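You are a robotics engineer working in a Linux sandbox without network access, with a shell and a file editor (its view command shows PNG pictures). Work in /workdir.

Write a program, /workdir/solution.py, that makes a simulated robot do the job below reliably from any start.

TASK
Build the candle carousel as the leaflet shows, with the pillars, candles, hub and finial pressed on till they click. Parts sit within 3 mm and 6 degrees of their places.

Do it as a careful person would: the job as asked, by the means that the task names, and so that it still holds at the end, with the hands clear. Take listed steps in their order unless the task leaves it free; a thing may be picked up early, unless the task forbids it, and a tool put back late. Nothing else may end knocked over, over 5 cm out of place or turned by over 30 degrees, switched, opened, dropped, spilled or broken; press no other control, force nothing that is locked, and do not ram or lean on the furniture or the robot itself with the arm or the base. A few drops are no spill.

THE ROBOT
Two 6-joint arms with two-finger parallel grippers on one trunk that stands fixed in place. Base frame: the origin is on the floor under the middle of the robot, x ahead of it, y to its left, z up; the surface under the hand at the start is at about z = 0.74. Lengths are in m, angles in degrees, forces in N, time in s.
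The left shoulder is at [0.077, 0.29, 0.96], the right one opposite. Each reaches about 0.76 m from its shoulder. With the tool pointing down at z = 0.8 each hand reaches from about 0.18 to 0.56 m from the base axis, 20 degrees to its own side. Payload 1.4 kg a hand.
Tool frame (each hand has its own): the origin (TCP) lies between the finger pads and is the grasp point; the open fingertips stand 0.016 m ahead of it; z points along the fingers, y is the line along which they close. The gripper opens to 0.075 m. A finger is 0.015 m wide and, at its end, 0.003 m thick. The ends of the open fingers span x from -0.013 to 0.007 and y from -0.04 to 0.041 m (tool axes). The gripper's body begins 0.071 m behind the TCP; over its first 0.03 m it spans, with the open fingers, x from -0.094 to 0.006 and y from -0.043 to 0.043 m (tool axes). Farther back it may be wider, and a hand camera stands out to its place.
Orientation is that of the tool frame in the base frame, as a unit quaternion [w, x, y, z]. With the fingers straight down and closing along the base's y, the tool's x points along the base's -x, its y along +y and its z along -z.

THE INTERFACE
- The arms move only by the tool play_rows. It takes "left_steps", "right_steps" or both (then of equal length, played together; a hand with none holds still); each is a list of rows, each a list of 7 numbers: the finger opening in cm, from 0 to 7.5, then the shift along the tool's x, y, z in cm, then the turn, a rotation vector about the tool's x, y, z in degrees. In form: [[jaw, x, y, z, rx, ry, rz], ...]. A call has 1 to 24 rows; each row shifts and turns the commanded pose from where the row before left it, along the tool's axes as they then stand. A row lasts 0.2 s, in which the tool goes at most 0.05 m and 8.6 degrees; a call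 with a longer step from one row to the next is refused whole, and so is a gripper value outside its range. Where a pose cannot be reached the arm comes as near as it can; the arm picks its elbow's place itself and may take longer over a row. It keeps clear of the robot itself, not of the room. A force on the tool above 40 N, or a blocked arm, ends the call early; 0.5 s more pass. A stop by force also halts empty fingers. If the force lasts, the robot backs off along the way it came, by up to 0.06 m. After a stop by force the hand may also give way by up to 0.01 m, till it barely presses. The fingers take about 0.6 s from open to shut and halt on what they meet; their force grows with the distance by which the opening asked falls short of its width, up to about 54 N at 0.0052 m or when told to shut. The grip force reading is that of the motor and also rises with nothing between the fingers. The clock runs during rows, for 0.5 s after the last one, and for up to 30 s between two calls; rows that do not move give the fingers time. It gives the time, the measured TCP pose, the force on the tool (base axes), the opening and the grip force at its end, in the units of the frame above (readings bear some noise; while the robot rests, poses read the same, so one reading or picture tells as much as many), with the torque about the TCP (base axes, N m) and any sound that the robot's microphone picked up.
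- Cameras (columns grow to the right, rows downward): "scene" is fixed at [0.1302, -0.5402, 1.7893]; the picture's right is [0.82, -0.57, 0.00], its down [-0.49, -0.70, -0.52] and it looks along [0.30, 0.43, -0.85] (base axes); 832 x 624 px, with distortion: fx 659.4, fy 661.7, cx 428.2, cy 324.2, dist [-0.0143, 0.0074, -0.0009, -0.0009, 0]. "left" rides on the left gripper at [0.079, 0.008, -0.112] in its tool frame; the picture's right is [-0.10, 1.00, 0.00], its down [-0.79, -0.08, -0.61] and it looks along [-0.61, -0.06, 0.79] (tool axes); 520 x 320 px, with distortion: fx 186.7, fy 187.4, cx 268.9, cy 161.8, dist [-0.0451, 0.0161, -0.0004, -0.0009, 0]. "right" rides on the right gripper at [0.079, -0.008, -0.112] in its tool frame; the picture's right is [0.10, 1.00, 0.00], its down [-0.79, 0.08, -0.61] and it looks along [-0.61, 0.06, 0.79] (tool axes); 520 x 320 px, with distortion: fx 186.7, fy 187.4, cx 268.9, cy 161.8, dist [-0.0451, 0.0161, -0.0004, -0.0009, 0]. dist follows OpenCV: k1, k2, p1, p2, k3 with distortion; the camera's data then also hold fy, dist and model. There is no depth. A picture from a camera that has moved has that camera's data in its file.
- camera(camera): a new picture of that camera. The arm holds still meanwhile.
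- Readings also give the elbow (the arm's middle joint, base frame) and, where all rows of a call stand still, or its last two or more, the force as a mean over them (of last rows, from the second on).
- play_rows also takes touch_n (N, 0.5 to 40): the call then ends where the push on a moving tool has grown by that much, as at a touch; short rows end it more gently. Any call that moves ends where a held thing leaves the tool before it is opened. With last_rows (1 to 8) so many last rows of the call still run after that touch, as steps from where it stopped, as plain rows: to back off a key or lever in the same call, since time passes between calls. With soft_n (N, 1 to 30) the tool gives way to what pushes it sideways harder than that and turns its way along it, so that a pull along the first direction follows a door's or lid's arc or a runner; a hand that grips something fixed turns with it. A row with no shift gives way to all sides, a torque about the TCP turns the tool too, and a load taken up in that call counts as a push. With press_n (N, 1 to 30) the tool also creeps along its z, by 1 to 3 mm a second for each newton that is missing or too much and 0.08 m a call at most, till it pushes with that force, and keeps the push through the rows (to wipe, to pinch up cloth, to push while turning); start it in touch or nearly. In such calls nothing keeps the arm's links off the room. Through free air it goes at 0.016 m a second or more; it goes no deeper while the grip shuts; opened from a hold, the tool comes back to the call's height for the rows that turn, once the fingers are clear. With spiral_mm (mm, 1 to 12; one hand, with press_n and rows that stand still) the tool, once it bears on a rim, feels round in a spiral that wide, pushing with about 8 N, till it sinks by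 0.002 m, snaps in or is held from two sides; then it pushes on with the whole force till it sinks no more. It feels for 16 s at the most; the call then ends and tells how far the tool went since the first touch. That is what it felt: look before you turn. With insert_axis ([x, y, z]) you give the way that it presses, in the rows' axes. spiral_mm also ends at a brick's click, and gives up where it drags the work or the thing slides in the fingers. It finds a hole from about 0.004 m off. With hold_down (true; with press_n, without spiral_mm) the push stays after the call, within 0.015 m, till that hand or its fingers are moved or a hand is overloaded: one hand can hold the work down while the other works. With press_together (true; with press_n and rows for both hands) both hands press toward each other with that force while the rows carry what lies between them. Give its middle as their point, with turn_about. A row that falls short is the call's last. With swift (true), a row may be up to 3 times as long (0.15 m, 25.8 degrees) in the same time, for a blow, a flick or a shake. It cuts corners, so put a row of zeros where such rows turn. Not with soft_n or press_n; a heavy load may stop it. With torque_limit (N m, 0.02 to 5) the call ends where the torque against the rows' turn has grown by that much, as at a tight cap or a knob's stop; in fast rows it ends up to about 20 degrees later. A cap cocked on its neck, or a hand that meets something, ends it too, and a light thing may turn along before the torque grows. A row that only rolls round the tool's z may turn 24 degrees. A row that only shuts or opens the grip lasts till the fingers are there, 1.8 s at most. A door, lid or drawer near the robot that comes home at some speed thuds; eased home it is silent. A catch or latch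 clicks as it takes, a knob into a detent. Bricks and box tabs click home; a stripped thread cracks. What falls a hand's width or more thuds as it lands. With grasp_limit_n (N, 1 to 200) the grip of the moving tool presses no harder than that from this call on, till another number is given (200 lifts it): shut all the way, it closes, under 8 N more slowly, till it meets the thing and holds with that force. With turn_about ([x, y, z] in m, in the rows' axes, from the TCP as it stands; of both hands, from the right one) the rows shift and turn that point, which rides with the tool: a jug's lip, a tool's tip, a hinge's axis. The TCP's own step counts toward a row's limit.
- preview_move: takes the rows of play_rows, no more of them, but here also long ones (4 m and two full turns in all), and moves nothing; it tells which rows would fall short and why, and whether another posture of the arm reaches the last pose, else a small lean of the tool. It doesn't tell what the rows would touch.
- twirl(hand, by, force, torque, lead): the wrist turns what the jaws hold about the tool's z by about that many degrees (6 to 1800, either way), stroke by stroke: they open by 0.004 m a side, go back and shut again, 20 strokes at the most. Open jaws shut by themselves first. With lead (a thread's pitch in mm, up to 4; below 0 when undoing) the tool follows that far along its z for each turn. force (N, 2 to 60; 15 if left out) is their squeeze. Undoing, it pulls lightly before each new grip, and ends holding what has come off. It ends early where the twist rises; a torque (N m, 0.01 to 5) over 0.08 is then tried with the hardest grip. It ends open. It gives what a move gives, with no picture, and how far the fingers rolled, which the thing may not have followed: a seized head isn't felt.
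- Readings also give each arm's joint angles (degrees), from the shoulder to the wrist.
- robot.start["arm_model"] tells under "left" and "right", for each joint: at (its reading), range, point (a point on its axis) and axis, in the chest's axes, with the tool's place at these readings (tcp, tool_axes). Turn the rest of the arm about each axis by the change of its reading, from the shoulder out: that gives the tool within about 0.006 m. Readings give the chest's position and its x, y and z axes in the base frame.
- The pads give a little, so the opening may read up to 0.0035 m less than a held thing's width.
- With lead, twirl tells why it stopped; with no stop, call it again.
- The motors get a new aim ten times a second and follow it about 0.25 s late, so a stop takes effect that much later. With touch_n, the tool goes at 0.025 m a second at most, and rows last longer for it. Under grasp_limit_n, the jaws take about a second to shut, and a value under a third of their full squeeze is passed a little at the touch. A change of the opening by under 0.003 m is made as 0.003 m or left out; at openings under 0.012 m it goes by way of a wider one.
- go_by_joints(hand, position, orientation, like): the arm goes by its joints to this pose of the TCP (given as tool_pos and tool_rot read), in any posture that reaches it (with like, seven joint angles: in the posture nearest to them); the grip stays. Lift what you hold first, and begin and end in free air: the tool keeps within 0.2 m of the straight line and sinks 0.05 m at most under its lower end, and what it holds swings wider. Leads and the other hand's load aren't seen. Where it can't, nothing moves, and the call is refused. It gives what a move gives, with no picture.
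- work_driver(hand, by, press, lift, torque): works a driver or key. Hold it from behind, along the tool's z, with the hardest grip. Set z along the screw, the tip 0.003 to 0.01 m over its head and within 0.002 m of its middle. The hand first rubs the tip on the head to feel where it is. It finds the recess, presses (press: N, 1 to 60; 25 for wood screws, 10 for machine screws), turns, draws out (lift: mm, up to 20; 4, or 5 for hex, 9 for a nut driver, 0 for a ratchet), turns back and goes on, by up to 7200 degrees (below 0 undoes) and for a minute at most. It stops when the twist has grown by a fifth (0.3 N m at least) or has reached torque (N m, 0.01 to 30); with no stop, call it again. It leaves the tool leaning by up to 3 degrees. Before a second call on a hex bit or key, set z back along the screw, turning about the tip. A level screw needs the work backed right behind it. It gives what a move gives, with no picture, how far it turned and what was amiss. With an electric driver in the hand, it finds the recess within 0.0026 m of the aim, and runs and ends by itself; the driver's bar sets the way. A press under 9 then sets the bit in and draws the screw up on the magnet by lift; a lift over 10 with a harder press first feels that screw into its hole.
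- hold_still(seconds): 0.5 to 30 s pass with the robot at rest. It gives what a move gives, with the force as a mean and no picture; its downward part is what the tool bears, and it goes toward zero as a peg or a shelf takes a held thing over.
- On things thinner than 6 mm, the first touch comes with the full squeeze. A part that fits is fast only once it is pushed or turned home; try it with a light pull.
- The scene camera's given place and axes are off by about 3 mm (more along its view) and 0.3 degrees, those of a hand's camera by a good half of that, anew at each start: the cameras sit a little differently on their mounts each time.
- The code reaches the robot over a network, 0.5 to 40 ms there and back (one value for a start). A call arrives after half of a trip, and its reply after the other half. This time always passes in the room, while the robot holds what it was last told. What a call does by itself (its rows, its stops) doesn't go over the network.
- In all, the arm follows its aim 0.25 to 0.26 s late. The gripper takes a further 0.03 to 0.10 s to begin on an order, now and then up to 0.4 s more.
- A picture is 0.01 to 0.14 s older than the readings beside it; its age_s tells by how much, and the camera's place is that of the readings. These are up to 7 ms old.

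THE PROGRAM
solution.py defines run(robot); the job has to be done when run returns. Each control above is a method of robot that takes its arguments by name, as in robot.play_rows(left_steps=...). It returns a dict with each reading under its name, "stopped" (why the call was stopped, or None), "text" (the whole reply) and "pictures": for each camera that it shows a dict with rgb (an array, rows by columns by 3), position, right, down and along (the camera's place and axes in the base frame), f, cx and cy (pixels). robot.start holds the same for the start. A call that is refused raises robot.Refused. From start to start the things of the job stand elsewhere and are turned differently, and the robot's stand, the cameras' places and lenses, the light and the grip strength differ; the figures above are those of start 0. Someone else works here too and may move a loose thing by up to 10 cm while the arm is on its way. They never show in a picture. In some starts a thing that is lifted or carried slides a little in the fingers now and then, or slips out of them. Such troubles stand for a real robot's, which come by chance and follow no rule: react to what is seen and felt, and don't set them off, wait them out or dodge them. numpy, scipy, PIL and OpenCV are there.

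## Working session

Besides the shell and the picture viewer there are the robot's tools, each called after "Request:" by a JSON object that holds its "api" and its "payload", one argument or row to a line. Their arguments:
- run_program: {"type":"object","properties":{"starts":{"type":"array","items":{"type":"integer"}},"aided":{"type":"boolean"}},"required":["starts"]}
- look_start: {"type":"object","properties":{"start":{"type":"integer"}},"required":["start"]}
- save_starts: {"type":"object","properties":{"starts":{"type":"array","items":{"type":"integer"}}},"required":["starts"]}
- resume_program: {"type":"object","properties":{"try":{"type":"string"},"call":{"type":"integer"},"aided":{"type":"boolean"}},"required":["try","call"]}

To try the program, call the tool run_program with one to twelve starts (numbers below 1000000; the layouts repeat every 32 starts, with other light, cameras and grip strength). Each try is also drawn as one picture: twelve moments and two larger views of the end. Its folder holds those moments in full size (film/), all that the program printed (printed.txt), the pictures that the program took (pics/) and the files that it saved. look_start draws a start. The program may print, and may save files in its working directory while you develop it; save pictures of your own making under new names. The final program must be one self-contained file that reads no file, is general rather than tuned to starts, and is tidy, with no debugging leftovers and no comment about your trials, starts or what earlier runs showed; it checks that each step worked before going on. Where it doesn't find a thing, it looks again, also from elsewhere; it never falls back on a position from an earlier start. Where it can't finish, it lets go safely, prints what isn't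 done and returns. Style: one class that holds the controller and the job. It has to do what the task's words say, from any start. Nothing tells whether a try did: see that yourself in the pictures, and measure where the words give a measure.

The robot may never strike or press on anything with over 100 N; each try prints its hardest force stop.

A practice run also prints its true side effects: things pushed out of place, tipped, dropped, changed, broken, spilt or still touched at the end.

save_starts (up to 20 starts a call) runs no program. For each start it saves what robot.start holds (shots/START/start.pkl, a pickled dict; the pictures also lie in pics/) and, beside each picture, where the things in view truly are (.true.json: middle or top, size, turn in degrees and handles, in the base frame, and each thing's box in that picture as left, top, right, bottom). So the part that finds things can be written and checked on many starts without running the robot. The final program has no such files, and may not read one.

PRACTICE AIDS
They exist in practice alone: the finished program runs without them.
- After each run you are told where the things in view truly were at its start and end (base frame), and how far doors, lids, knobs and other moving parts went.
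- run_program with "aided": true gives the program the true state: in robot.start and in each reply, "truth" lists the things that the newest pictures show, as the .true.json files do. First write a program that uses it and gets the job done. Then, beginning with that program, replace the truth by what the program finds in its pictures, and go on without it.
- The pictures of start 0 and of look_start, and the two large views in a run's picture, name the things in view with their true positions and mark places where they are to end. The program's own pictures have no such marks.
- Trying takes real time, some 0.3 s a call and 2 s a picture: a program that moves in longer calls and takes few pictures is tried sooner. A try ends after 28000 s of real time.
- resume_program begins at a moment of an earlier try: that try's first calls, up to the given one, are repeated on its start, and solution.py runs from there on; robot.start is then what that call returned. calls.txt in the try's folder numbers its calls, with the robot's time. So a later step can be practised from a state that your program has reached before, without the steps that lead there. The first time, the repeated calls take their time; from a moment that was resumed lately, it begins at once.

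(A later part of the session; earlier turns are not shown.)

```bash
cd /workdir; cat src/a_geometry.py src/a2_kinematics.py src/b_shapes.py
```

```text
import math
from dataclasses import dataclass, field

import cv2
import numpy as np
from scipy.spatial import ConvexHull
from scipy.spatial.transform import Rotation

MM = 1e-3
DEG = math.pi / 180
X, Y, Z = np.eye(3)
HANDS = ("left", "right")

# ---------------------------------------------------------------- poses


def unit(v):
    return v / np.maximum(np.linalg.norm(v, axis=-1, keepdims=True), 1e-12)


def skew(v):
    return np.cross(np.eye(3), np.asarray(v, float)[..., None, :])


def rot(v):
    """Rotation matrices of rotation vectors."""
    v = np.asarray(v, float)
    return cv2.Rodrigues(v)[0] if v.ndim == 1 else Rotation.from_rotvec(v.reshape(-1, 3)).as_matrix().reshape(
        v.shape + (3,))


def rotvec(R):
    return Rotation.from_matrix(R).as_rotvec()


def pose(p=(0, 0, 0), R=np.eye(3)):
    """Homogeneous poses from positions and rotation matrices."""
    p = np.asarray(p)
    T = np.zeros(max(p.shape[:-1], R.shape[:-2], key=len) + (4, 4))
    T[..., :3, :3], T[..., :3, 3], T[..., 3, 3] = R, p, 1
    return T


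def inv(T):
    return pose(-T[:3, :3].T @ T[:3, 3], T[:3, :3].T)


def apply(T, points):
    return np.asarray(points) @ T[:3, :3].T + T[:3, 3]


def about(axis, angles):
    """Rotation matrices about a unit axis."""
    k, angles = skew(axis), np.asarray(angles)[..., None, None]
    return np.eye(3) + np.sin(angles) * k + (1 - np.cos(angles)) * (k @ k)


def spin(angle):
    return pose(R=about(Z, angle))


def nudged(T, d):
    """T shifted by d[:3] and turned about its own origin by d[3:], in the outer axes."""
    return pose(T[..., :3, 3] + d[..., :3], rot(d[..., 3:]) @ T[..., :3, :3])


def gap(A, B):
    """The nudge that takes pose A to pose B."""
    return np.r_[B[:3, 3] - A[:3, 3], rotvec(B[:3, :3] @ A[:3, :3].T)]


def line(start, end, stride):
    """Poses in even steps along the straight way from one pose to another."""
    way = gap(start, end)
    count = math.ceil(max(np.linalg.norm(way[:3]) / stride, np.linalg.norm(way[3:]) / (stride * 6), 0.5))
    return list(nudged(start, np.linspace(0, 1, count + 1)[1:, None] * way))


def raised(T, height):
    return pose(Z * height) @ T


def swing(a, b):
    """The smallest rotation that takes direction a to direction b."""
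    axis = np.cross(a, b)
    return rot(unit(axis) * math.atan2(np.linalg.norm(axis), a @ b))


def yaw_of(T):
    return math.atan2(T[1, 0], T[0, 0])


def tilt_of(T):
    return math.acos(np.clip(T[2, 2], -1, 1))


def wrap(angle, period=2 * math.pi):
    return (angle + period / 2) % period - period / 2


def polar(radius, angle, z=0.0):
    return np.array([radius * math.cos(angle), radius * math.sin(angle), z])


def hand_axes(heading, pitch=0.0):
    """Tool axes with level jaws; a positive pitch swings the fingers from down toward the heading."""
    return about(Z, heading) @ about(-Y, pitch) @ np.diag([-1.0, 1, -1])
from a_geometry import *
# ---------------------------------------------------------------- arm kinematics

SIDE = {"left": -1, "right": 1}
SHOULDER = np.array([0.0201, 0, 0.0409])                    # from the first joint
UPPER_ARM, FOREARM, WRIST_LINK = 0.264, np.array([0.245, 0, 0.06]), 0.0741
WRIST_TO_TCP = np.array([0.0441, 0, 0.1663])                # tool axes
FLANGE_TO_TOOL = np.array([[0, 0, 1], [0, 1, 0], [-1, 0, 0.0]])
JOINT_RANGE = np.array([(-110, 110), (-30, 118), (2, 175), (-88, 88), (2, 178), (-118, 118)]) * DEG


def linkage(arm, q):
    """Points and axes of the six joints, and the tool's pose, for an array of joint angles."""
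    side, q = SIDE[arm.name], np.moveaxis(q, -1, 0)
    turret = about(Z, side * q[0])
    upper = turret @ about(Y, q[1])
    fore = upper @ about(Y, q[2] - math.pi / 2)
    link = fore @ about(Y, q[3])
    wrist = link @ about(Z, -side * (q[4] - math.pi / 2))
    tool = wrist @ about(X, side * q[5]) @ FLANGE_TO_TOOL
    shoulder = arm.foot + turret @ SHOULDER
    elbow = shoulder + UPPER_ARM * upper[..., 2]
    knuckle = elbow + fore @ FOREARM
    centre = knuckle + WRIST_LINK * link[..., 0]
    points = np.stack([arm.foot + 0 * centre, shoulder, elbow, knuckle, centre, centre], -2)
    axes = np.stack([side * turret[..., 2], *[turret[..., 1]] * 3, -side * link[..., 2], side * wrist[..., 0]], -2)
    return points, axes, pose(centre + tool @ WRIST_TO_TCP, tool)


def joints_for(arm, T):
    """Joint angles for an array of tool poses, and how far (rad) they stay from limits and full stretch."""
    side = SIDE[arm.name]
    centre = T[..., :3, 3] - T[..., :3, :3] @ WRIST_TO_TCP - arm.foot
    heading = np.arctan2(centre[..., 1], centre[..., 0])
    M = about(Z, -heading) @ T[..., :3, :3] @ FLANGE_TO_TOOL.T
    pitch, swivel = np.arctan2(-M[..., 2, 0], M[..., 0, 0]), np.arcsin(np.clip(M[..., 1, 0], -1, 1))
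    roll = np.arctan2(-M[..., 1, 2], M[..., 1, 1])
    out = np.hypot(centre[..., 0], centre[..., 1]) - SHOULDER[0] - WRIST_LINK * np.cos(pitch)
    up = centre[..., 2] - SHOULDER[2] + WRIST_LINK * np.sin(pitch)
    length, kink = np.linalg.norm(FOREARM), math.atan2(FOREARM[2], FOREARM[0])
    cosine = (out ** 2 + up ** 2 - UPPER_ARM ** 2 - length ** 2) / (2 * UPPER_ARM * length)
    bend = np.arccos(np.clip(cosine, -1, 1))
    q2 = np.arctan2(out, up) - np.arctan2(length * np.sin(bend), UPPER_ARM + length * np.cos(bend))
    q3 = bend + kink
    q = np.stack([side * heading, q2, q3, pitch - q2 - q3 + math.pi / 2, math.pi / 2 - side * swivel, side * roll], -1)
    room = np.minimum(q - JOINT_RANGE[:, 0], JOINT_RANGE[:, 1] - q).min(-1)
    return q, np.minimum(room, np.where(cosine < 1, 0.5 * (bend - 12 * DEG), -cosine))


# The readings miss joint offsets, sag under the arm's weight, offsets of tool and foot, and a passing slack.
LINK_MASSES = ((2, 0.65), (3, 0.6), (4, 0.35), (5, 0.7))     # the joint at which each lies, kg
SAG = np.array([0, 0, 0.5, 1.0]) * DEG                      # per N m, joints 2 to 5
SLACK = np.r_[[0.7 * MM] * 3, [0.25 * DEG] * 3]
ARM_SPREAD = np.r_[np.array([1, 1, 1, 2.5, 2.5, 2.5]) * DEG, np.array([0.15, 0.2, 1, 1.5]) * DEG,
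                   [1.5 * MM] * 3, [0.5 * DEG] * 3, [5 * MM] * 3, [0.4 * DEG] * 3, SLACK]


def error_basis(arm, q):
    """How each of the errors above nudges the tool at these joint angles."""
    points, axes, T = linkage(arm, q)
    tcp, R = T[..., :3, 3], T[..., :3, :3]
    jacobian = np.concatenate([np.cross(axes, tcp[..., None, :] - points), axes], -1).swapaxes(-1, -2)
    centres = np.concatenate([points[..., :5, :], (tcp - R @ [0.044, 0, 0.1])[..., None, :]], -2)
    torque = sum((np.cross(centres[..., at, None, :] - points, -9.81 * mass * Z) * axes).sum(-1) * (np.arange(6) < at)
                 for at, mass in LINK_MASSES)
    tool, foot, same = (np.tile(np.eye(6), q.shape[:-1] + (1, 1)) for _ in range(3))
    tool[..., :3, :3] = tool[..., 3:, 3:] = R
    foot[..., :3, 3:] = -skew(tcp - arm.foot)
    return np.concatenate([jacobian, (jacobian * torque[..., None, :])[..., 1:5], tool, foot, same], -1)


def reading_for(arm, T):
    """What the arm reads when its tool truly has the poses T."""
    reading = T
    for _ in range(2):
        reading = nudged(T, -error_basis(arm, joints_for(arm, reading)[0]) @ arm.hand.error)
    return reading


GIVE = np.array([0.75, 0.75, 0.75, 6.3, 6.3, 6.3]) * DEG     # of the soft joints, per N m


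def straining(arm, tool, point, force):
    """The commands under which the soft arm, its tool truly at this pose, bears straight down at a point."""
    points, axes, _ = linkage(arm, joints_for(arm, tool)[0])
    torques = np.multiply.outer(force, np.cross(point - points, axes)[:, 2])
    return linkage(arm, joints_for(arm, reading_for(arm, tool))[0] + torques * GIVE)[2]


def tool_pose(reply, name):
    return pose(reply[name + "_tool_pos"], Rotation.from_quat(np.roll(reply[name + "_tool_rot"], -1)).as_matrix())
from a2_kinematics import *
# ---------------------------------------------------------------- shapes

TABLE, PALE, TAN, BROWN, RED, BRASS, GREEN, DARK, HOLE, STEEL, PAPER = range(11)

# Each material's colour on upward and on upright faces, in a balanced picture.
COLOURS = np.array([[(112, 135, 108), (112, 135, 108)], [(215, 188, 140), (170, 140, 95)],
                    [(190, 142, 88), (120, 82, 40)], [(135, 88, 58), (75, 47, 28)], [(185, 55, 50), (135, 30, 26)],
                    [(175, 135, 40), (115, 82, 20)], [(45, 95, 48), (28, 62, 28)], [(60, 60, 60), (45, 44, 43)],
                    [(40, 24, 12), (40, 24, 12)], [(150, 145, 135), (105, 95, 82)], [(205, 200, 190)] * 2], float)


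@dataclass
class Shape:
    """A solid made of upright cone frusta and convex hulls, with sample points on its edges."""
    cones: np.ndarray           # rows of x, y, z0, z1, r0, r1, material
    planes: np.ndarray          # hull by face by (normal, offset)
    hull_material: np.ndarray
    edge_points: np.ndarray
    edge_tangents: np.ndarray
    flanks: np.ndarray          # rows of cone index, share of its height
    spacing: float
    centre: np.ndarray
    radius: float


def lathe(profile, material, at=(0, 0)):
    """Frusta of a turned body from (z, radius[, material]) stations in mm."""
    return [(*at, a[0], b[0], a[1], b[1], a[2] if len(a) > 2 else material)
            for a, b in zip(profile, profile[1:]) if b[0] > a[0] + 1e-6]


def round_hole(z, radius, at=(0, 0)):
    return lathe([(z - 0.1, radius), (z + 0.1, radius)], HOLE, at)


def prism(outline, z0, z1, material, T=np.eye(4)):
    """A convex outline (mm) drawn out from z0 to z1, then moved by T."""
    return apply(T, [(*p, z) for z in (z0, z1) for p in outline]), material


def box(x0, x1, y0, y1, z0, z1, material, T=np.eye(4)):
    return prism([(x0, y0), (x1, y0), (x1, y1), (x0, y1)], z0, z1, material, T)


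def square_hole(z, half, T):
    return box(-half, half, -half, half, z - 0.1, z + 0.1, HOLE, T)


def samples(length, spacing, least=1):
    count = max(least, round(length / spacing))
    return (np.arange(count) + 0.5) / count


def make_shape(cones=(), hulls=(), spacing=1.5):
    points, tangents, flanks, planes, rims = [], [], [], [], set()
    for index, (x, y, z0, z1, r0, r1, material) in enumerate(cones):
        for z, r in [(z1, r1)] if material == HOLE else [(z0, r0), (z1, r1)]:
            if r > 1 and (x, y, z, r) not in rims:
                rims.add((x, y, z, r))
                a = 2 * math.pi * samples(2 * math.pi * r, spacing, 20)
                points.append(np.c_[x + r * np.cos(a), y + r * np.sin(a), z + 0 * a])
                tangents.append(np.c_[-np.sin(a), np.cos(a), 0 * a])
        if z1 - z0 > 1:
            flanks += [(index, s) for s in samples(z1 - z0, spacing)]
    for corners, material in hulls:
        faces = ConvexHull(corners).equations
        faces = faces[np.unique(faces.round(4), axis=0, return_index=True)[1]]
        planes.append(np.vstack([faces * [1, 1, 1, MM], np.tile([0, 0, 0, -1], (20 - len(faces), 1))]))
        n = len(corners) // 2
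        edges = [(n + i, n + (i + 1) % n) for i in range(n)]
        if material != HOLE:
            edges += [(i, (i + 1) % n) for i in range(n)] + [(i, n + i) for i in range(n)]
        for i, j in edges:
            s = samples(np.linalg.norm(corners[j] - corners[i]), spacing, 4 if material == HOLE else 1)
            points.append(corners[i] + s[:, None] * (corners[j] - corners[i]))
            tangents.append(np.tile(unit(corners[j] - corners[i]), (len(s), 1)))
    points = np.vstack(points) * MM
    centre = (points.min(0) + points.max(0)) / 2
    planes = np.array(planes).reshape(-1, 20, 4)
    used = np.abs(planes[..., :3]).sum((0, 2)) > 0
    return Shape(np.array(cones, float).reshape(-1, 7) * ([MM] * 6 + [1]), planes[:, used],
                 np.array([m for _, m in hulls], int), points, np.vstack(tangents),
                 np.array(flanks).reshape(-1, 2), spacing * MM, centre,
                 np.linalg.norm(points - centre, axis=1).max() + 3 * MM)


def hit_cones(cones, origin, rays):
    """Distance, normal and material of each ray's first hit on the frusta."""
    x, y, z0, z1, r0, r1, material = cones.T
    slope = (r1 - r0) / (z1 - z0)
    ox, oy, r = origin[0] - x, origin[1] - y, r0 + slope * (origin[2] - z0)
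    dx, dy, dz = rays.T[:, :, None]
    dz = np.where(np.abs(dz) < 1e-9, 1e-9, dz)
    a = dx * dx + dy * dy - (slope * dz) ** 2
    b = dx * ox + dy * oy - r * slope * dz
    disc = b * b - a * (ox * ox + oy * oy - r * r)
    side = (-b - np.sqrt(np.maximum(disc, 0))) / np.where(np.abs(a) < 1e-12, 1e-12, a)
    z = origin[2] + side * dz
    side = np.where((disc > 0) & (z >= z0) & (z <= z1) & (side > 0), side, np.inf)
    cap = (np.where(dz < 0, z1, z0) - origin[2]) / dz
    on_cap = (ox + cap * dx) ** 2 + (oy + cap * dy) ** 2 <= np.where(dz < 0, r1, r0) ** 2
    t = np.minimum(side, np.where(on_cap & (cap > 0), cap, np.inf))
    k, i = t.argmin(1), np.arange(len(rays))
    t = t[i, k]
    outward = unit(np.c_[ox[k], oy[k]] + np.minimum(t, 9)[:, None] * rays[:, :2])
    normal = np.where((side[i, k] == t)[:, None], unit(np.c_[outward, -slope[k]]), -np.sign(dz) * Z)
    return t, normal, material[k].astype(int)


def hit_hulls(planes, material, origin, rays):
    """Distance, normal and material of each ray's first hit on the convex hulls."""
    rate = np.einsum("nk,hfk->nhf", rays, planes[..., :3])
    t = -(planes[..., :3] @ origin + planes[..., 3]) / np.where(np.abs(rate) < 1e-12, 1e-12, rate)
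    enters = np.where(rate < 0, t, -np.inf)
    near, far = enters.max(2), np.where(rate >= 0, t, np.inf).min(2)
    near = np.where((near < far) & (near > 0), near, np.inf)
    k, i = near.argmin(1), np.arange(len(rays))
    return near[i, k], planes[k, enters[i, k].argmax(1), :3], material[k]


def cast(solids, origin, rays):
    """First hits of unit rays on (shape, pose) pairs: distance, solid index, material, normal."""
    n = len(rays)
    depth, owner = np.full(n, np.inf), np.full(n, -1)
    material, normal = np.full(n, TABLE), np.tile(Z, (n, 1))
    for index, (shape, T) in enumerate(solids):
        to_centre = apply(T, shape.centre) - origin
        reach = to_centre @ to_centre - shape.radius ** 2
        near = np.flatnonzero(rays @ to_centre > (math.sqrt(reach) if reach > 0 else -np.inf))
        if not len(near):
            continue
        local = (origin - T[:3, 3]) @ T[:3, :3], rays[near] @ T[:3, :3]
        hits = [hit_cones(shape.cones, *local)] if len(shape.cones) else []
        if len(shape.planes):
            hits.append(hit_hulls(shape.planes, shape.hull_material, *local))
        for t, facing, kind in hits:
            first = t < depth[near]
            rows = near[first]
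            depth[rows], owner[rows], material[rows] = t[first], index, kind[first]
            normal[rows] = facing[first] @ T[:3, :3].T
    return depth, owner, material, normal


def outline_points(shape, eye):
    """Edge and silhouette samples, with tangents, of a shape seen from a point in its own frame."""
    if not len(shape.flanks):
        return shape.edge_points, shape.edge_tangents
    x, y, z0, z1, r0, r1, _ = shape.cones[shape.flanks[:, 0].astype(int)].T
    share, slope = shape.flanks[:, 1], (r1 - r0) / (z1 - z0)
    cosine = (r0 + slope * (eye[2] - z0)) / np.hypot(eye[0] - x, eye[1] - y)
    points, tangents = [shape.edge_points], [shape.edge_tangents]
    for sign in (-1, 1):
        a = np.arctan2(eye[1] - y, eye[0] - x) + sign * np.arccos(np.clip(cosine, -1, 1))
        r, exists = r0 + share * (r1 - r0), np.abs(cosine) < 1
        points.append(np.c_[x + r * np.cos(a), y + r * np.sin(a), z0 + share * (z1 - z0)][exists])
        tangents.append(unit(np.c_[slope * np.cos(a), slope * np.sin(a), 1 + 0 * a])[exists])
    return np.vstack(points), np.vstack(tangents)
```

```bash
cd /workdir; cat src/b2_parts.py src/c_camera.py src/d_fit.py
```

```text
from b_shapes import *
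# ---------------------------------------------------------------- the kit, in mm

TABLE_Z = 0.74
THIRDS = np.arange(3) * 120 * DEG
SIXTHS = np.arange(6) * 60 * DEG
PILLAR_SPOTS = [tuple(polar(73.2, a + 90 * DEG)[:2]) for a in THIRDS]
CUP_SPOTS = [tuple(polar(98.2, a + 30 * DEG)[:2]) for a in THIRDS]
TREE_SPOTS = [tuple(polar(34, a + 90 * DEG)[:2]) for a in THIRDS]
RACK_ROWS = {"tree": (-55, 4.4, 10.3), "candle": (0, 7.6, 6), "pillar": (55, 4.5, 10)}     # x, hole radius, foot z
RACK_COLUMNS = (-52, 0, 52)
TRAY_HOLES = [(x, y) for x in (-75, 75) for y in (-75, 0, 75)]
BLADE = [(40.6, 7.4), (61.3, 17.4), (103, 22.3), (108.6, 16.9)]


def kit_shapes():
    base = lathe([(0, 115.1), (15.7, 115.1)], BROWN) + lathe([(15.7, 8.6), (24.4, 8.6)], BRASS) + round_hole(24.4, 3.7)
    yoke = lathe([(9.7, 13.7), (24.1, 13.7)], BROWN) + round_hole(24.1, 4.7)
    turntable = lathe([(0, 3.5, STEEL), (23.8, 3.5), (23.8, 52.1), (32.5, 52.1), (32.5, 6.9), (118.5, 6.9), (122.4, 8.6),
                       (128.6, 3.7, STEEL), (197, 3.7)], PALE)
    for pillar, cup, tree in zip(PILLAR_SPOTS, CUP_SPOTS, TREE_SPOTS):
        base += round_hole(15.7, 4.9, pillar) + round_hole(29.5, 6.7, cup)
        base += lathe([(15.7, 14.4), (18.4, 14.4), (18.4, 9.7), (29.5, 9.7)], BRASS, cup)
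        yoke += lathe([(0, 14), (9.7, 14)], BROWN, pillar) + round_hole(9.7, 5.7, pillar)
        turntable += round_hole(32.5, 3.9, tree)
    rails = [box(x - 14, x + 14, -105.5, 105.5, 6, 24.3, TAN) for x in (-75, 75)]
    blade = prism(BLADE + [(x, -y) for x, y in BLADE[::-1]], -0.8, 0.8, PALE, pose((0, 0, 5.5), rot(X * 30 * DEG)))
    return {
        "base": make_shape(base, spacing=3),
        "rack": make_shape([cone for x, r, _ in RACK_ROWS.values() for y in RACK_COLUMNS
                            for cone in round_hole(19.3, r, (x, y))], [box(-78, 78, -75, 75, 0, 19.3, TAN)], 3),
        "block": make_shape(round_hole(28.3, 4.5), [box(-40, 40, -40, 40, 0, 28.3, TAN)], 3),
        "tray": make_shape([], [box(-95.5, 95.5, -105.5, 105.5, 0, 6, TAN)] + rails
                           + [square_hole(24.3, 3.6, pose((*at, 0))) for at in TRAY_HOLES], 3),
        "turntable": make_shape(turntable, spacing=2),
        "tree": make_shape(lathe([(0, 3.5, BROWN), (8.6, 3.5), (8.6, 12.9), (19.7, 12.9), (26.5, 8.5), (26.5, 10.8),
                                  (35.5, 10.8), (42.6, 4.6), (42.6, 7.8), (63.5, 0.3)], GREEN)),
        "pillar": make_shape(lathe([(0, 4.4), (8.5, 4.4), (8.5, 8.9), (15, 8.9, RED), (18.8, 8.9), (24, 8.9), (28, 6.5),
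                                    (33.5, 8.6), (39, 7), (75, 8.2), (111, 7), (116.5, 8.6), (122, 6.5), (126.3, 8.9),
                                    (131, 8.9, RED), (134.9, 8.9), (140, 8.9), (140, 4.6), (149.5, 4.6)], PALE)),
        "candle": make_shape(lathe([(0, 6.9), (67, 6.9), (71.5, 3.5)], RED)),
        "yoke": make_shape(yoke, [prism([(17, 0), (14, 73.2), (-14, 73.2), (-17, 0)], 0, 9.7, BROWN, spin(a))
                                  for a in THIRDS], 2),
        "hub": make_shape(lathe([(0, 19.8), (11.8, 19.8), (11.8, 27.8), (29.2, 27.8), (29.2, 2.9, TAN), (40.7, 2.9)], RED),
                          [square_hole(29.2, 4.1, spin(a) @ pose((18.9, 0, 0))) for a in SIXTHS]),
        "vane": make_shape([], [box(-3.3, 3.3, -3.3, 3.3, -12, 0, PALE), box(-4.5, 42.3, -4.9, 4.9, 0, 10.7, PALE),
                                blade]),
        "finial": make_shape(lathe([(0, 7.8), (12, 7.8), (17, 9.3), (23, 9.3), (31, 6.5), (46, 0.4)], BRASS)),
    }


SHAPES = kit_shapes()
from b2_parts import *
# ---------------------------------------------------------------- frames and cameras


@dataclass(eq=False)
class Frame:
    """A pose in a parent frame: an anchor, nudged by an error that has its rows in the joint estimate.

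    A frame with a shape is a thing; `seat` is the place in the carousel that the thing fills.
    """
    anchor: np.ndarray
    parent: "Frame" = None
    kind: str = ""
    shape: Shape = None
    rows: np.ndarray = field(default_factory=lambda: np.zeros(0, int))
    error: np.ndarray = field(default_factory=lambda: np.zeros(0))
    basis: np.ndarray = field(default_factory=lambda: np.zeros((6, 0)))
    seat: object = None
    play: np.ndarray = None

    @property
    def local(self):
        return nudged(self.anchor, self.basis @ self.error) if len(self.error) else self.anchor

    @property
    def T(self):
        return self.local if self.parent is None else self.parent.T @ self.local


def spread(shift, turn, height=None, yaw=None):
    """Standard deviations from mm and degrees; height and yaw may differ from the rest."""
    return np.array([shift * MM, shift * MM, (shift if height is None else height) * MM,
                     turn * DEG, turn * DEG, (turn if yaw is None else yaw) * DEG])


def lineage(frame):
    """The frame and its ancestors, each with its parent's and its own pose in the base frame."""
    above = lineage(frame.parent) if frame.parent is not None else []
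    outer = above[0][2] if above else np.eye(4)
    return [(frame, outer, outer @ frame.local)] + above


@dataclass(eq=False)
class View:
    """One picture with its lens and its camera (axes: right, down, along)."""
    image: np.ndarray
    K: np.ndarray
    dist: np.ndarray
    camera: Frame
    cache: dict = field(default_factory=dict)

    @property
    def T(self):
        return self.camera.T


def camera_pose(picture):
    u, _, v = np.linalg.svd(np.column_stack([picture[axis] for axis in ("right", "down", "along")]))
    return pose(picture["position"], u @ v)


def balanced(rgb):
    """The picture with exposure and colour cast evened out on the table top."""
    image = np.asarray(rgb, np.float32)
    few = image[::4, ::4].reshape(-1, 3) + 1
    greenness = np.log(few[:, 1] ** 2 / (few[:, 0] * few[:, 2]))
    top = few[(greenness > 0.25) & (greenness < 0.7) & (few[:, 1] > 1.03 * few[:, 0]) & (few[:, 1] > 60)]
    return image * (COLOURS[TABLE, 0] / np.median(top, 0)).astype(np.float32) if len(top) > 100 else image


def make_view(picture, camera):
    K = np.array([[picture["f"], 0, picture["cx"]], [0, picture.get("fy", picture["f"]), picture["cy"]], [0, 0, 1]])
    return View(balanced(picture["rgb"]), K, np.array(picture.get("dist", np.zeros(5)), float), camera)


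def to_pixels(view, local):
    """Pixels of points given in the camera's axes; points behind it land outside the picture."""
    depth = np.maximum(local[..., 2], 1e-3)
    x, y = np.clip(local[..., 0] / depth, -2.2, 2.2), np.clip(local[..., 1] / depth, -2.2, 2.2)
    x = np.where(depth > 5e-3, x, 2.2)
    k1, k2, p1, p2, k3 = view.dist
    r = x * x + y * y
    radial = 1 + r * (k1 + r * (k2 + r * k3))
    u = view.K[0, 0] * (x * radial + 2 * p1 * x * y + p2 * (r + 2 * x * x)) + view.K[0, 2]
    v = view.K[1, 1] * (y * radial + p1 * (r + 2 * y * y) + 2 * p2 * x * y) + view.K[1, 2]
    return np.stack([u, v], -1)


def project(view, points):
    return to_pixels(view, apply(inv(view.T), points))


def pixel_rays(view, pixels):
    flat = cv2.undistortPoints(np.asarray(pixels, float).reshape(-1, 1, 2), view.K, view.dist).reshape(-1, 2)
    return unit(np.c_[flat, np.ones(len(flat))]) @ view.T[:3, :3].T


def in_picture(view, pixels, border=3):
    height, width = view.image.shape[:2]
    return ((pixels >= border) & (pixels <= [width - 1 - border, height - 1 - border])).all(-1)


def sample(image, pixels):
    """Bilinear samples of an image at an array of pixels."""
    flat = pixels.reshape(-1, 2).astype(np.float32)
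    grid = np.resize(flat, (len(flat) // 256 + 1, 256, 2))
    values = cv2.remap(image, grid, None, cv2.INTER_LINEAR, borderMode=cv2.BORDER_REPLICATE)
    return values.reshape(-1, *image.shape[2:])[:len(flat)].reshape(pixels.shape[:-1] + image.shape[2:])


def gradients(view, blur):
    """Colour gradients along the picture's columns and rows."""
    if blur not in view.cache:
        smooth = cv2.GaussianBlur(view.image, (0, 0), blur)
        view.cache[blur] = [cv2.Scharr(smooth, -1, *order) / 32 for order in ((1, 0), (0, 1))]
    return view.cache[blur]
from c_camera import *
# ---------------------------------------------------------------- fitting outlines to pictures


@dataclass
class Outline:
    """The visible edge samples of one thing in one view, with the colour step expected at each."""
    view: View
    thing: Frame
    points: np.ndarray
    normals: np.ndarray
    filters: np.ndarray
    index: np.ndarray
    offsets: np.ndarray = None
    trust: np.ndarray = None


def shade(material, normal, rays):
    """The colours of surfaces; lacquered tops gleam when seen at a flat angle."""
    upness = np.clip(normal[:, 2:], -0.4, 1)
    colour = COLOURS[material, 1] + upness * (COLOURS[material, 0] - COLOURS[material, 1])
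    gleam = np.minimum(3 * (1 - np.abs(rays[:, 2:])) ** 5, 0.9) * (upness > 0.9) * (material == RED)[:, None]
    return colour + gleam * (COLOURS[PAPER, 0] - colour)


def outlines(view, wanted, things, pitch=2.5, reach=2):
    """Outlines of the wanted things, as far as the other things leave them in sight."""
    things = list(things) + [thing for thing in wanted if thing not in things]
    solids = [(thing.shape, thing.T) for thing in things]
    eye, parts = view.T[:3, 3], []
    for thing in wanted:
        T = solids[things.index(thing)][1]
        points, tangents = outline_points(thing.shape, apply(inv(T), eye))
        spots = apply(T, points)
        pixels = project(view, spots)
        along = project(view, spots + 1e-4 * tangents @ T[:3, :3].T) - pixels
        density = np.linalg.norm(along, axis=1) * thing.shape.spacing / 1e-4 / pitch
        keep = np.flatnonzero((np.diff(np.floor(np.cumsum(np.minimum(density, 1))), prepend=0) > 0)
                              & in_picture(view, pixels))
        parts.append((keep, points[keep], spots[keep], pixels[keep], unit(along[keep]) @ [[0, 1], [-1, 0]],
                      np.full(len(keep), things.index(thing))))
    if not parts or not sum(len(part[0]) for part in parts):
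        return []
    index, points, spots, pixels, normals, owner = (np.concatenate(column) for column in zip(*parts))
    seen = cast(solids, eye, unit(spots - eye))[0] > np.linalg.norm(spots - eye, axis=1) - 1.5 * MM
    index, points, pixels, normals, owner = (a[seen] for a in (index, points, pixels, normals, owner))
    if not len(index):
        return []
    sides, colours = [], []
    for sign in (-1, 1):
        rays = pixel_rays(view, pixels + 1.2 * sign * normals)
        sides.append(cast(solids, eye, rays))
        behind = sample(view.image, pixels + sign * (reach + 1.5) * normals)
        colours.append(np.where(np.isin(sides[-1][2], (TABLE, PAPER))[:, None] & (sides[-1][1] != owner)[:, None],
                                behind, shade(*sides[-1][2:], rays)))
    before, after = colours
    step, level = after - before, (after + before) / 2
    size = np.linalg.norm(level, axis=1, keepdims=True)
    along_level = (step * level).sum(1, keepdims=True) * level / size ** 2
    filters = step - 0.8 * along_level
    contrast = (filters * step).sum(1)
    good = contrast > (0.085 * size[:, 0] + 3) ** 2
    good &= (sides[0][1] == owner) | (sides[1][1] == owner)
    for side in sides:
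        good &= (side[1] == owner) | (side[2] != DARK)
    filters = filters / np.maximum(contrast, 1e-9)[:, None]
    chosen = [(thing, good & (owner == things.index(thing))) for thing in wanted]
    return [Outline(view, thing, points[rows], normals[rows], filters[rows], index[rows])
            for thing, rows in chosen if rows.any()]


def edge_strength(outline, pixels, blur):
    """How much of its expected colour step each sample meets at these pixels (sample by trial)."""
    across, down = (sample(g, pixels) for g in gradients(outline.view, blur))
    slope = across * outline.normals[:, None, :1] + down * outline.normals[:, None, 1:]
    return np.einsum("ntc,nc->nt", slope, outline.filters) * 2.5 * math.hypot(blur, 1.1)


def outline_pixels(outline):
    return project(outline.view, apply(outline.thing.T, outline.points))


def match(outline, reach):
    """Find the best fitting edge within about `reach` pixels of each sample."""
    steps = np.arange(-reach - 1.5, reach + 1.51, 0.5)
    pixels = outline_pixels(outline)[:, None] + steps[:, None] * outline.normals[:, None]
    strength = edge_strength(outline, pixels, 0.6)
    left, mid, right = strength[:, :-2], strength[:, 1:-1], strength[:, 2:]
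    merit = np.where((mid >= left) & (mid > right), np.clip(mid, 0, 0.7), 0)
    k, i = (merit * np.exp(-0.5 * (steps[1:-1] / reach) ** 2)).argmax(1), np.arange(len(merit))
    left, mid, right = left[i, k], mid[i, k], right[i, k]
    outline.offsets = steps[k + 1] + 0.25 * np.clip((right - left) / np.maximum(2 * mid - left - right, 1e-6), -1, 1)
    outline.trust = np.clip((merit[i, k] - 0.15) / 0.4, 0, 1)


def pixel_rates(outline):
    """For each frame that moves this outline in its picture: pixels along the normals per unit of its error."""
    view = outline.view
    chain, eyes = lineage(outline.thing), lineage(view.camera)
    spots, R = apply(chain[0][2], outline.points), eyes[0][2][:3, :3]
    local = apply(inv(eyes[0][2]), spots)
    here = to_pixels(view, local)
    rate = np.stack([((to_pixels(view, local + 1e-5 * axis) - here) * outline.normals).sum(1)
                     for axis in (X, Y, Z)], 1) @ R.T / 1e-5
    rates = {}
    for sign, line in ((1, chain), (-1, eyes)):
        for frame, outer, T in line:
            block = np.c_[rate @ outer[:3, :3], np.cross(spots - T[:3, 3], rate) @ outer[:3, :3]]
            rates[frame] = rates.get(frame, 0) + sign * block @ frame.basis
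    return rates


def edge_equations(found, free, reach):
    """The outlines matched to edges: rates by the free frames' errors, offsets in pixels, and trust."""
    blocks = []
    for outline in found:
        match(outline, reach)
        rates = pixel_rates(outline)
        blocks.append(np.hstack([rates.get(frame, np.zeros((len(outline.points), len(frame.rows))))
                                 for frame in free]))
    return (np.vstack(blocks), *(np.concatenate([getattr(o, name) for o in found]) for name in ("offsets", "trust")))


def agreement(found, thing=None):
    """The share of edge samples that lie on a fitting edge, and how many samples there are."""
    hits = [o.trust * (np.abs(o.offsets) < 1.0) for o in found if thing is None or o.thing is thing]
    hits = np.concatenate(hits) if hits else np.zeros(0)
    return (float(hits.mean()) if len(hits) else 0.0), len(hits)


def best_turn(view, found, degrees):
    """The turn of the camera about its own axes at which the outlines meet most edges."""
    local = [apply(inv(view.T) @ o.thing.T, o.points) for o in found]
    ticks = np.arange(-degrees, degrees + 0.01, 0.6)
    turns = np.array([(a, b, c) for a in ticks for b in ticks if a * a + b * b <= degrees ** 2 + 0.1
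                      for c in (-0.4 * degrees, 0, 0.4 * degrees)]) * DEG
    matrices = Rotation.from_rotvec(turns).as_matrix()
    merit = sum(np.clip(edge_strength(o, to_pixels(view, np.einsum("nj,tjk->ntk", points, matrices)), 1.5),
                        0, 0.7).sum(0) for o, points in zip(found, local))
    return turns[(merit * (1 - 0.15 * (turns ** 2).sum(1) / (degrees * DEG) ** 2)).argmax()]
```

```bash
cd /workdir; cat src/e_body.py src/e2_grips.py
```

```text
from d_fit import *
# ---------------------------------------------------------------- the robot's body and its clearance

# Sections of a finger in mm: z, the range of x, and how far its faces lie outside the jaw's gap.
FINGER = np.array([(16, -6.3, 3.8, 0, 3.3), (-5, -22.4, 3, 0, 7.3), (-53.5, -76, 7.8, 4.9, 21), (-72, -90, 8, 5, 23)])
TRUNK = make_shape([cone for y in (-300, 300) for cone in lathe([(866, 55), (990, 55)], DARK, (60, y))],
                   [box(-100, 166, -430, 430, 700, 866, DARK)], 100)
FAR = 0.04      # a clearance that counts as free


def finger_shape(sign):
    rings = [[(x0, sign * inner, z), (x1, sign * inner, z), (x1, sign * outer, z), (x0, sign * outer, z)]
             for z, x0, x1, inner, outer in FINGER]
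    return make_shape([], [(np.array(b + a), DARK) for a, b in zip(rings, rings[1:])], 2)


def finger_balls():
    """Balls (x, y, z, radius) that fill the finger on the +y side of a shut gripper."""
    balls = []
    for z in (14.3, 10, 5, -1, -8, -17, -28, -42, -60):
        x0, x1, inner, outer = (np.interp(-z, -FINGER[:, 0], column) for column in FINGER.T[1:])
        radius = (outer - inner) / 2
        count = round((x1 - x0) / (2 * radius + 3)) + 1
        balls += [(x, inner + radius, z, radius) for x in np.linspace(x0 + radius, x1 - radius, count)]
    return np.array(balls) * MM


FINGER_SHAPES = [finger_shape(1), finger_shape(-1)]
PALM_SHAPE = make_shape([], [box(-94, 6, -43, 43, -100, -64, DARK)], 4)
FINGER_BALLS = finger_balls()
HAND_BALLS = np.array([(x, y, -83, 20) for x in (-82, -57, -32, -8) for y in (-32, 0, 32)]
                      + [(-44, 0, z, 36) for z in (-115, -145, -175)]
                      + [(x, 0, -122, 14) for x in (0, 20, 40, 60)] + [(85, 0, -120, 27)]) * MM


def hand_balls(opening):
    finger = FINGER_BALLS + [0, opening / 2, 0, 0]
    return np.vstack([finger, finger * [1, -1, 1, 1], HAND_BALLS])


def load_balls(load):
    """Balls on the edges of a held thing, in tool axes."""
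    points = outline_points(load.shape, X)[0]
    points = points[np.unique((points / (7 * MM)).round(), axis=0, return_index=True)[1]]
    return np.c_[apply(load.local, points), np.full(len(points), 2 * MM)]


def body_balls(arm, q, balls):
    """Centres (posture by ball) and radii of the balls that ride on the tool and of those on the links."""
    points, axes, T = linkage(arm, q)
    shoulder, elbow, knuckle, centre = (points[:, k] for k in (1, 2, 3, 4))
    links = [(elbow + share * (shoulder - elbow), 55) for share in (0, 0.3)]
    links += [(knuckle + share * (elbow - knuckle), 50) for share in (0, 0.25, 0.5, 0.75)]
    motor = -0.055 * SIDE[arm.name] * axes[:, 4]
    links += [(centre + motor, 42), ((centre + knuckle) / 2 + motor, 42)]
    riding = balls[:, :3] @ T[:, :3, :3].transpose(0, 2, 1) + T[:, None, :3, 3]
    return (np.concatenate([riding, np.stack([p for p, _ in links], 1)], 1),
            np.r_[balls[:, 3], [r * MM for _, r in links]])


def distance(shape, points):
    """How far points in its own frame lie outside a shape (an underestimate near sharp corners)."""
    best = np.full(len(points), np.inf)
    radial = {}
    for x, y, z0, z1, r0, r1, material in shape.cones:
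        if material != HOLE:
            if (x, y) not in radial:
                radial[x, y] = np.hypot(points[:, 0] - x, points[:, 1] - y)
            level = np.clip(points[:, 2], z0, z1)
            out = radial[x, y] - r0 - (r1 - r0) * (level - z0) / (z1 - z0)
            best = np.minimum(best, np.hypot(np.maximum(out, 0), points[:, 2] - level))
    for planes in shape.planes[shape.hull_material != HOLE]:
        best = np.minimum(best, (points @ planes[:, :3].T + planes[:, 3]).max(1))
    return best


def clearance(centres, radii, solids):
    """For each posture, the least gap (up to FAR) between its balls and the table or the (shape, pose) pairs."""
    gaps = np.minimum(centres[..., 2] - TABLE_Z - radii, FAR)
    flat, radii = centres.reshape(-1, 3), np.broadcast_to(radii, gaps.shape).ravel()
    gaps, xs = gaps.ravel(), np.ascontiguousarray(flat.T)
    for shape, T in solids:
        outline = apply(T, shape.edge_points)
        low, high = outline.min(0) - FAR, outline.max(0) + FAR
        near = np.flatnonzero((xs[2] - radii < high[2]) & (np.abs(2 * xs[1] - low[1] - high[1])
                                                          < high[1] - low[1] + 2 * radii))
        near = near[np.abs(2 * xs[0, near] - low[0] - high[0]) < high[0] - low[0] + 2 * radii[near]]
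        if len(near):
            gaps[near] = np.minimum(gaps[near], distance(shape, apply(inv(T), flat[near])) - radii[near])
    return gaps.reshape(centres.shape[:2]).min(1)


PARKED = np.array([-55, -5, 75, 65, 90, 0]) * DEG
BULK = np.array([(0, 0, -10, 50), (-45, 0, -65, 75), (-44, 0, -150, 45), (85, 0, -120, 35)]) * MM


def stride_for(room):
    return np.clip(0.008 + 0.9 * room, 0.01, 0.042)


def posture_path(arm, corners):
    """Postures along straight lines in joint space, and a length in which the tool's turn counts too."""
    q = np.vstack([corners[0]] + [np.linspace(a, b, math.ceil(np.abs((b - a) * LEVERS).sum() / 0.025) + 2)[1:]
                                  for a, b in zip(corners, corners[1:])])
    T = linkage(arm, q)[2]
    turns = np.linalg.norm(np.diff(T[:, :3, :3], axis=0), axis=(1, 2)) / math.sqrt(2)
    steps = np.maximum(np.linalg.norm(np.diff(T[:, :3, 3], axis=0), axis=1), 0.3 * turns)
    return q, np.r_[0, np.cumsum(np.maximum(steps, 0.2 * np.abs(np.diff(q, axis=0)).max(1)) + 1e-6)]


LEVERS = np.array([0.5, 0.4, 0.35, 0.2, 0.15, 0.1])


def via_postures(arm, start, goal):
    """Batches of ever more roundabout choices of postures to pass between two poses."""
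    def within_reach(*tools):
        q, slack = joints_for(arm, np.array(tools))
        return [list(q)] if slack.min() > 3 * DEG else []

    def lifted(T, height, back):
        return raised(T, height) @ pose(-back * Z)

    plans = [[]]
    for top in (0, 0.87, 0.95, 1.02):
        for back in (0, 0.06):
            plans += within_reach(*(lifted(T, max(0.03, top - T[2, 3] - back), back) for T in (start, goal)))
    yield plans
    rng, ends = np.random.default_rng(0), joints_for(arm, np.array([start, goal]))[0]
    for _ in range(5):
        plans = []
        for _ in range(40):
            out, back = (within_reach(lifted(T, *rng.uniform(0, (0.16, 0.1)))) for T in (start, goal))
            middle = ends[0] + rng.random(6) * (ends[1] - ends[0]) + rng.normal(0, 12 * DEG, 6)
            middle[1:3] += rng.random() * (PARKED[1:3] - middle[1:3])
            middle = np.clip(middle, JOINT_RANGE[:, 0] + 8 * DEG, JOINT_RANGE[:, 1] - 8 * DEG)
            plans.append(sum(out, []) + [middle] + sum(back, []))
        yield plans
from e_body import *
# ---------------------------------------------------------------- ways to hold the parts

ALL_ROUND = np.arange(24) * 15 * DEG
PITCHES = np.arange(-130, 131, 10) * DEG
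JAW_PLAY = 14 * MM
HOVER = 40 * MM


@dataclass
class Grip:
    """The tool's pose in the part's frame, the point between the pads, the part's width there, and a penalty."""
    hold: np.ndarray
    point: np.ndarray
    width: float
    cost: float


def grips_at(point, width, depth, cost=0.0, heading=0.0, roll=0.0):
    """Grips at all pitches on a point (mm) that lies `depth` ahead of the TCP."""
    point = np.array(point) * MM
    holds = pose(point, about(X, roll) @ hand_axes(heading, PITCHES)) @ pose((2 * MM, 0, -depth * MM))
    return [Grip(hold, point, width * MM, cost) for hold in holds]


def vane_grips():
    grips = []
    for heading in (0, math.pi):
        for x, depth, cost in ((8, 9, 0), (8, 12, 0.3), (22, 9, 0.3), (22, 12, 0.6)):
            grips += grips_at((x, 0, 5.4), 9.8, depth, cost, heading)
        for roll in (-60, -30, 30, 60):
            grips += grips_at((14, 0, 5.4), 10, 13, 3, heading, roll * DEG)
    return grips


def yoke_grips():
    grips = [grip for heading in ALL_ROUND[:8] for grip in grips_at((0, 0, 19), 27.4, 9, 0, heading)]
    return grips + [grip for turn in (-90, 90) for grip in grips_at((0, 45, 7), 29.6, 11, 0.8, turn * DEG)]


GRIPS = {
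    "turntable": grips_at((0, 0, 100), 14.2, 3) + grips_at((0, 0, 123), 16.2, 3, 0.1) + grips_at((0, 0, 165), 7.4, 3, 0.6),
    "tree": grips_at((0, 0, 24), 24, 7) + grips_at((0, 0, 37), 22, 7, 0.3),
    "pillar": grips_at((0, 0, 85), 15.8, 3) + grips_at((0, 0, 110), 16.5, 3, 0.3),
    "candle": grips_at((0, 0, 45), 13.8, 3) + grips_at((0, 0, 57), 13.8, 6, 0.3),
    "yoke": yoke_grips(),
    "hub": grips_at((0, 0, 20), 56, 7),
    "vane": vane_grips(),
    "finial": grips_at((0, 0, 22), 19, 9) + grips_at((0, 0, 22), 19, 5, 0.1),
}


def backed(tools, distance=HOVER):
    return tools @ pose(-distance * Z)


@dataclass(eq=False)
class Place:
    """A pose for a part on a host (or on the table), reached `depth` below the part's first touch."""
    host: Frame
    at: np.ndarray
    depth: float = 0
    clicks: bool = False

    @property
    def T(self):
        return self.at if self.host is None else self.host.T @ self.at


SYMMETRY = {"vane": ALL_ROUND[:1], "yoke": THIRDS}
TIPS = {"vane": -12 * MM * Z}
SEARCH = [polar(1.1 * MM * math.sqrt(k), 2.4 * k) for k in (0, 0, *range(2, 18))]
IN_HAND = np.array([1 * MM, 0.4 * MM, 1 * MM, 1 * DEG, 2.5 * DEG, 1 * DEG])
FIRM = spread(0.2, 0.15, 0.1, 0.3)
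PLAY = {"base": spread(0.7, 0, 0, 0.4), "turntable": spread(0.2, 1.5, 0.1, 3), "tree": spread(0.3, 1.5, 0.1, 1),
        "yoke": spread(0.5, 0.3, 0.3, 0.4), "vane": spread(0.3, 1.5, 0.2, 2), "candle": spread(0.2, 0.5, 0.1, 1),
        "finial": spread(0.2, 1, 0.1, 1)}
```

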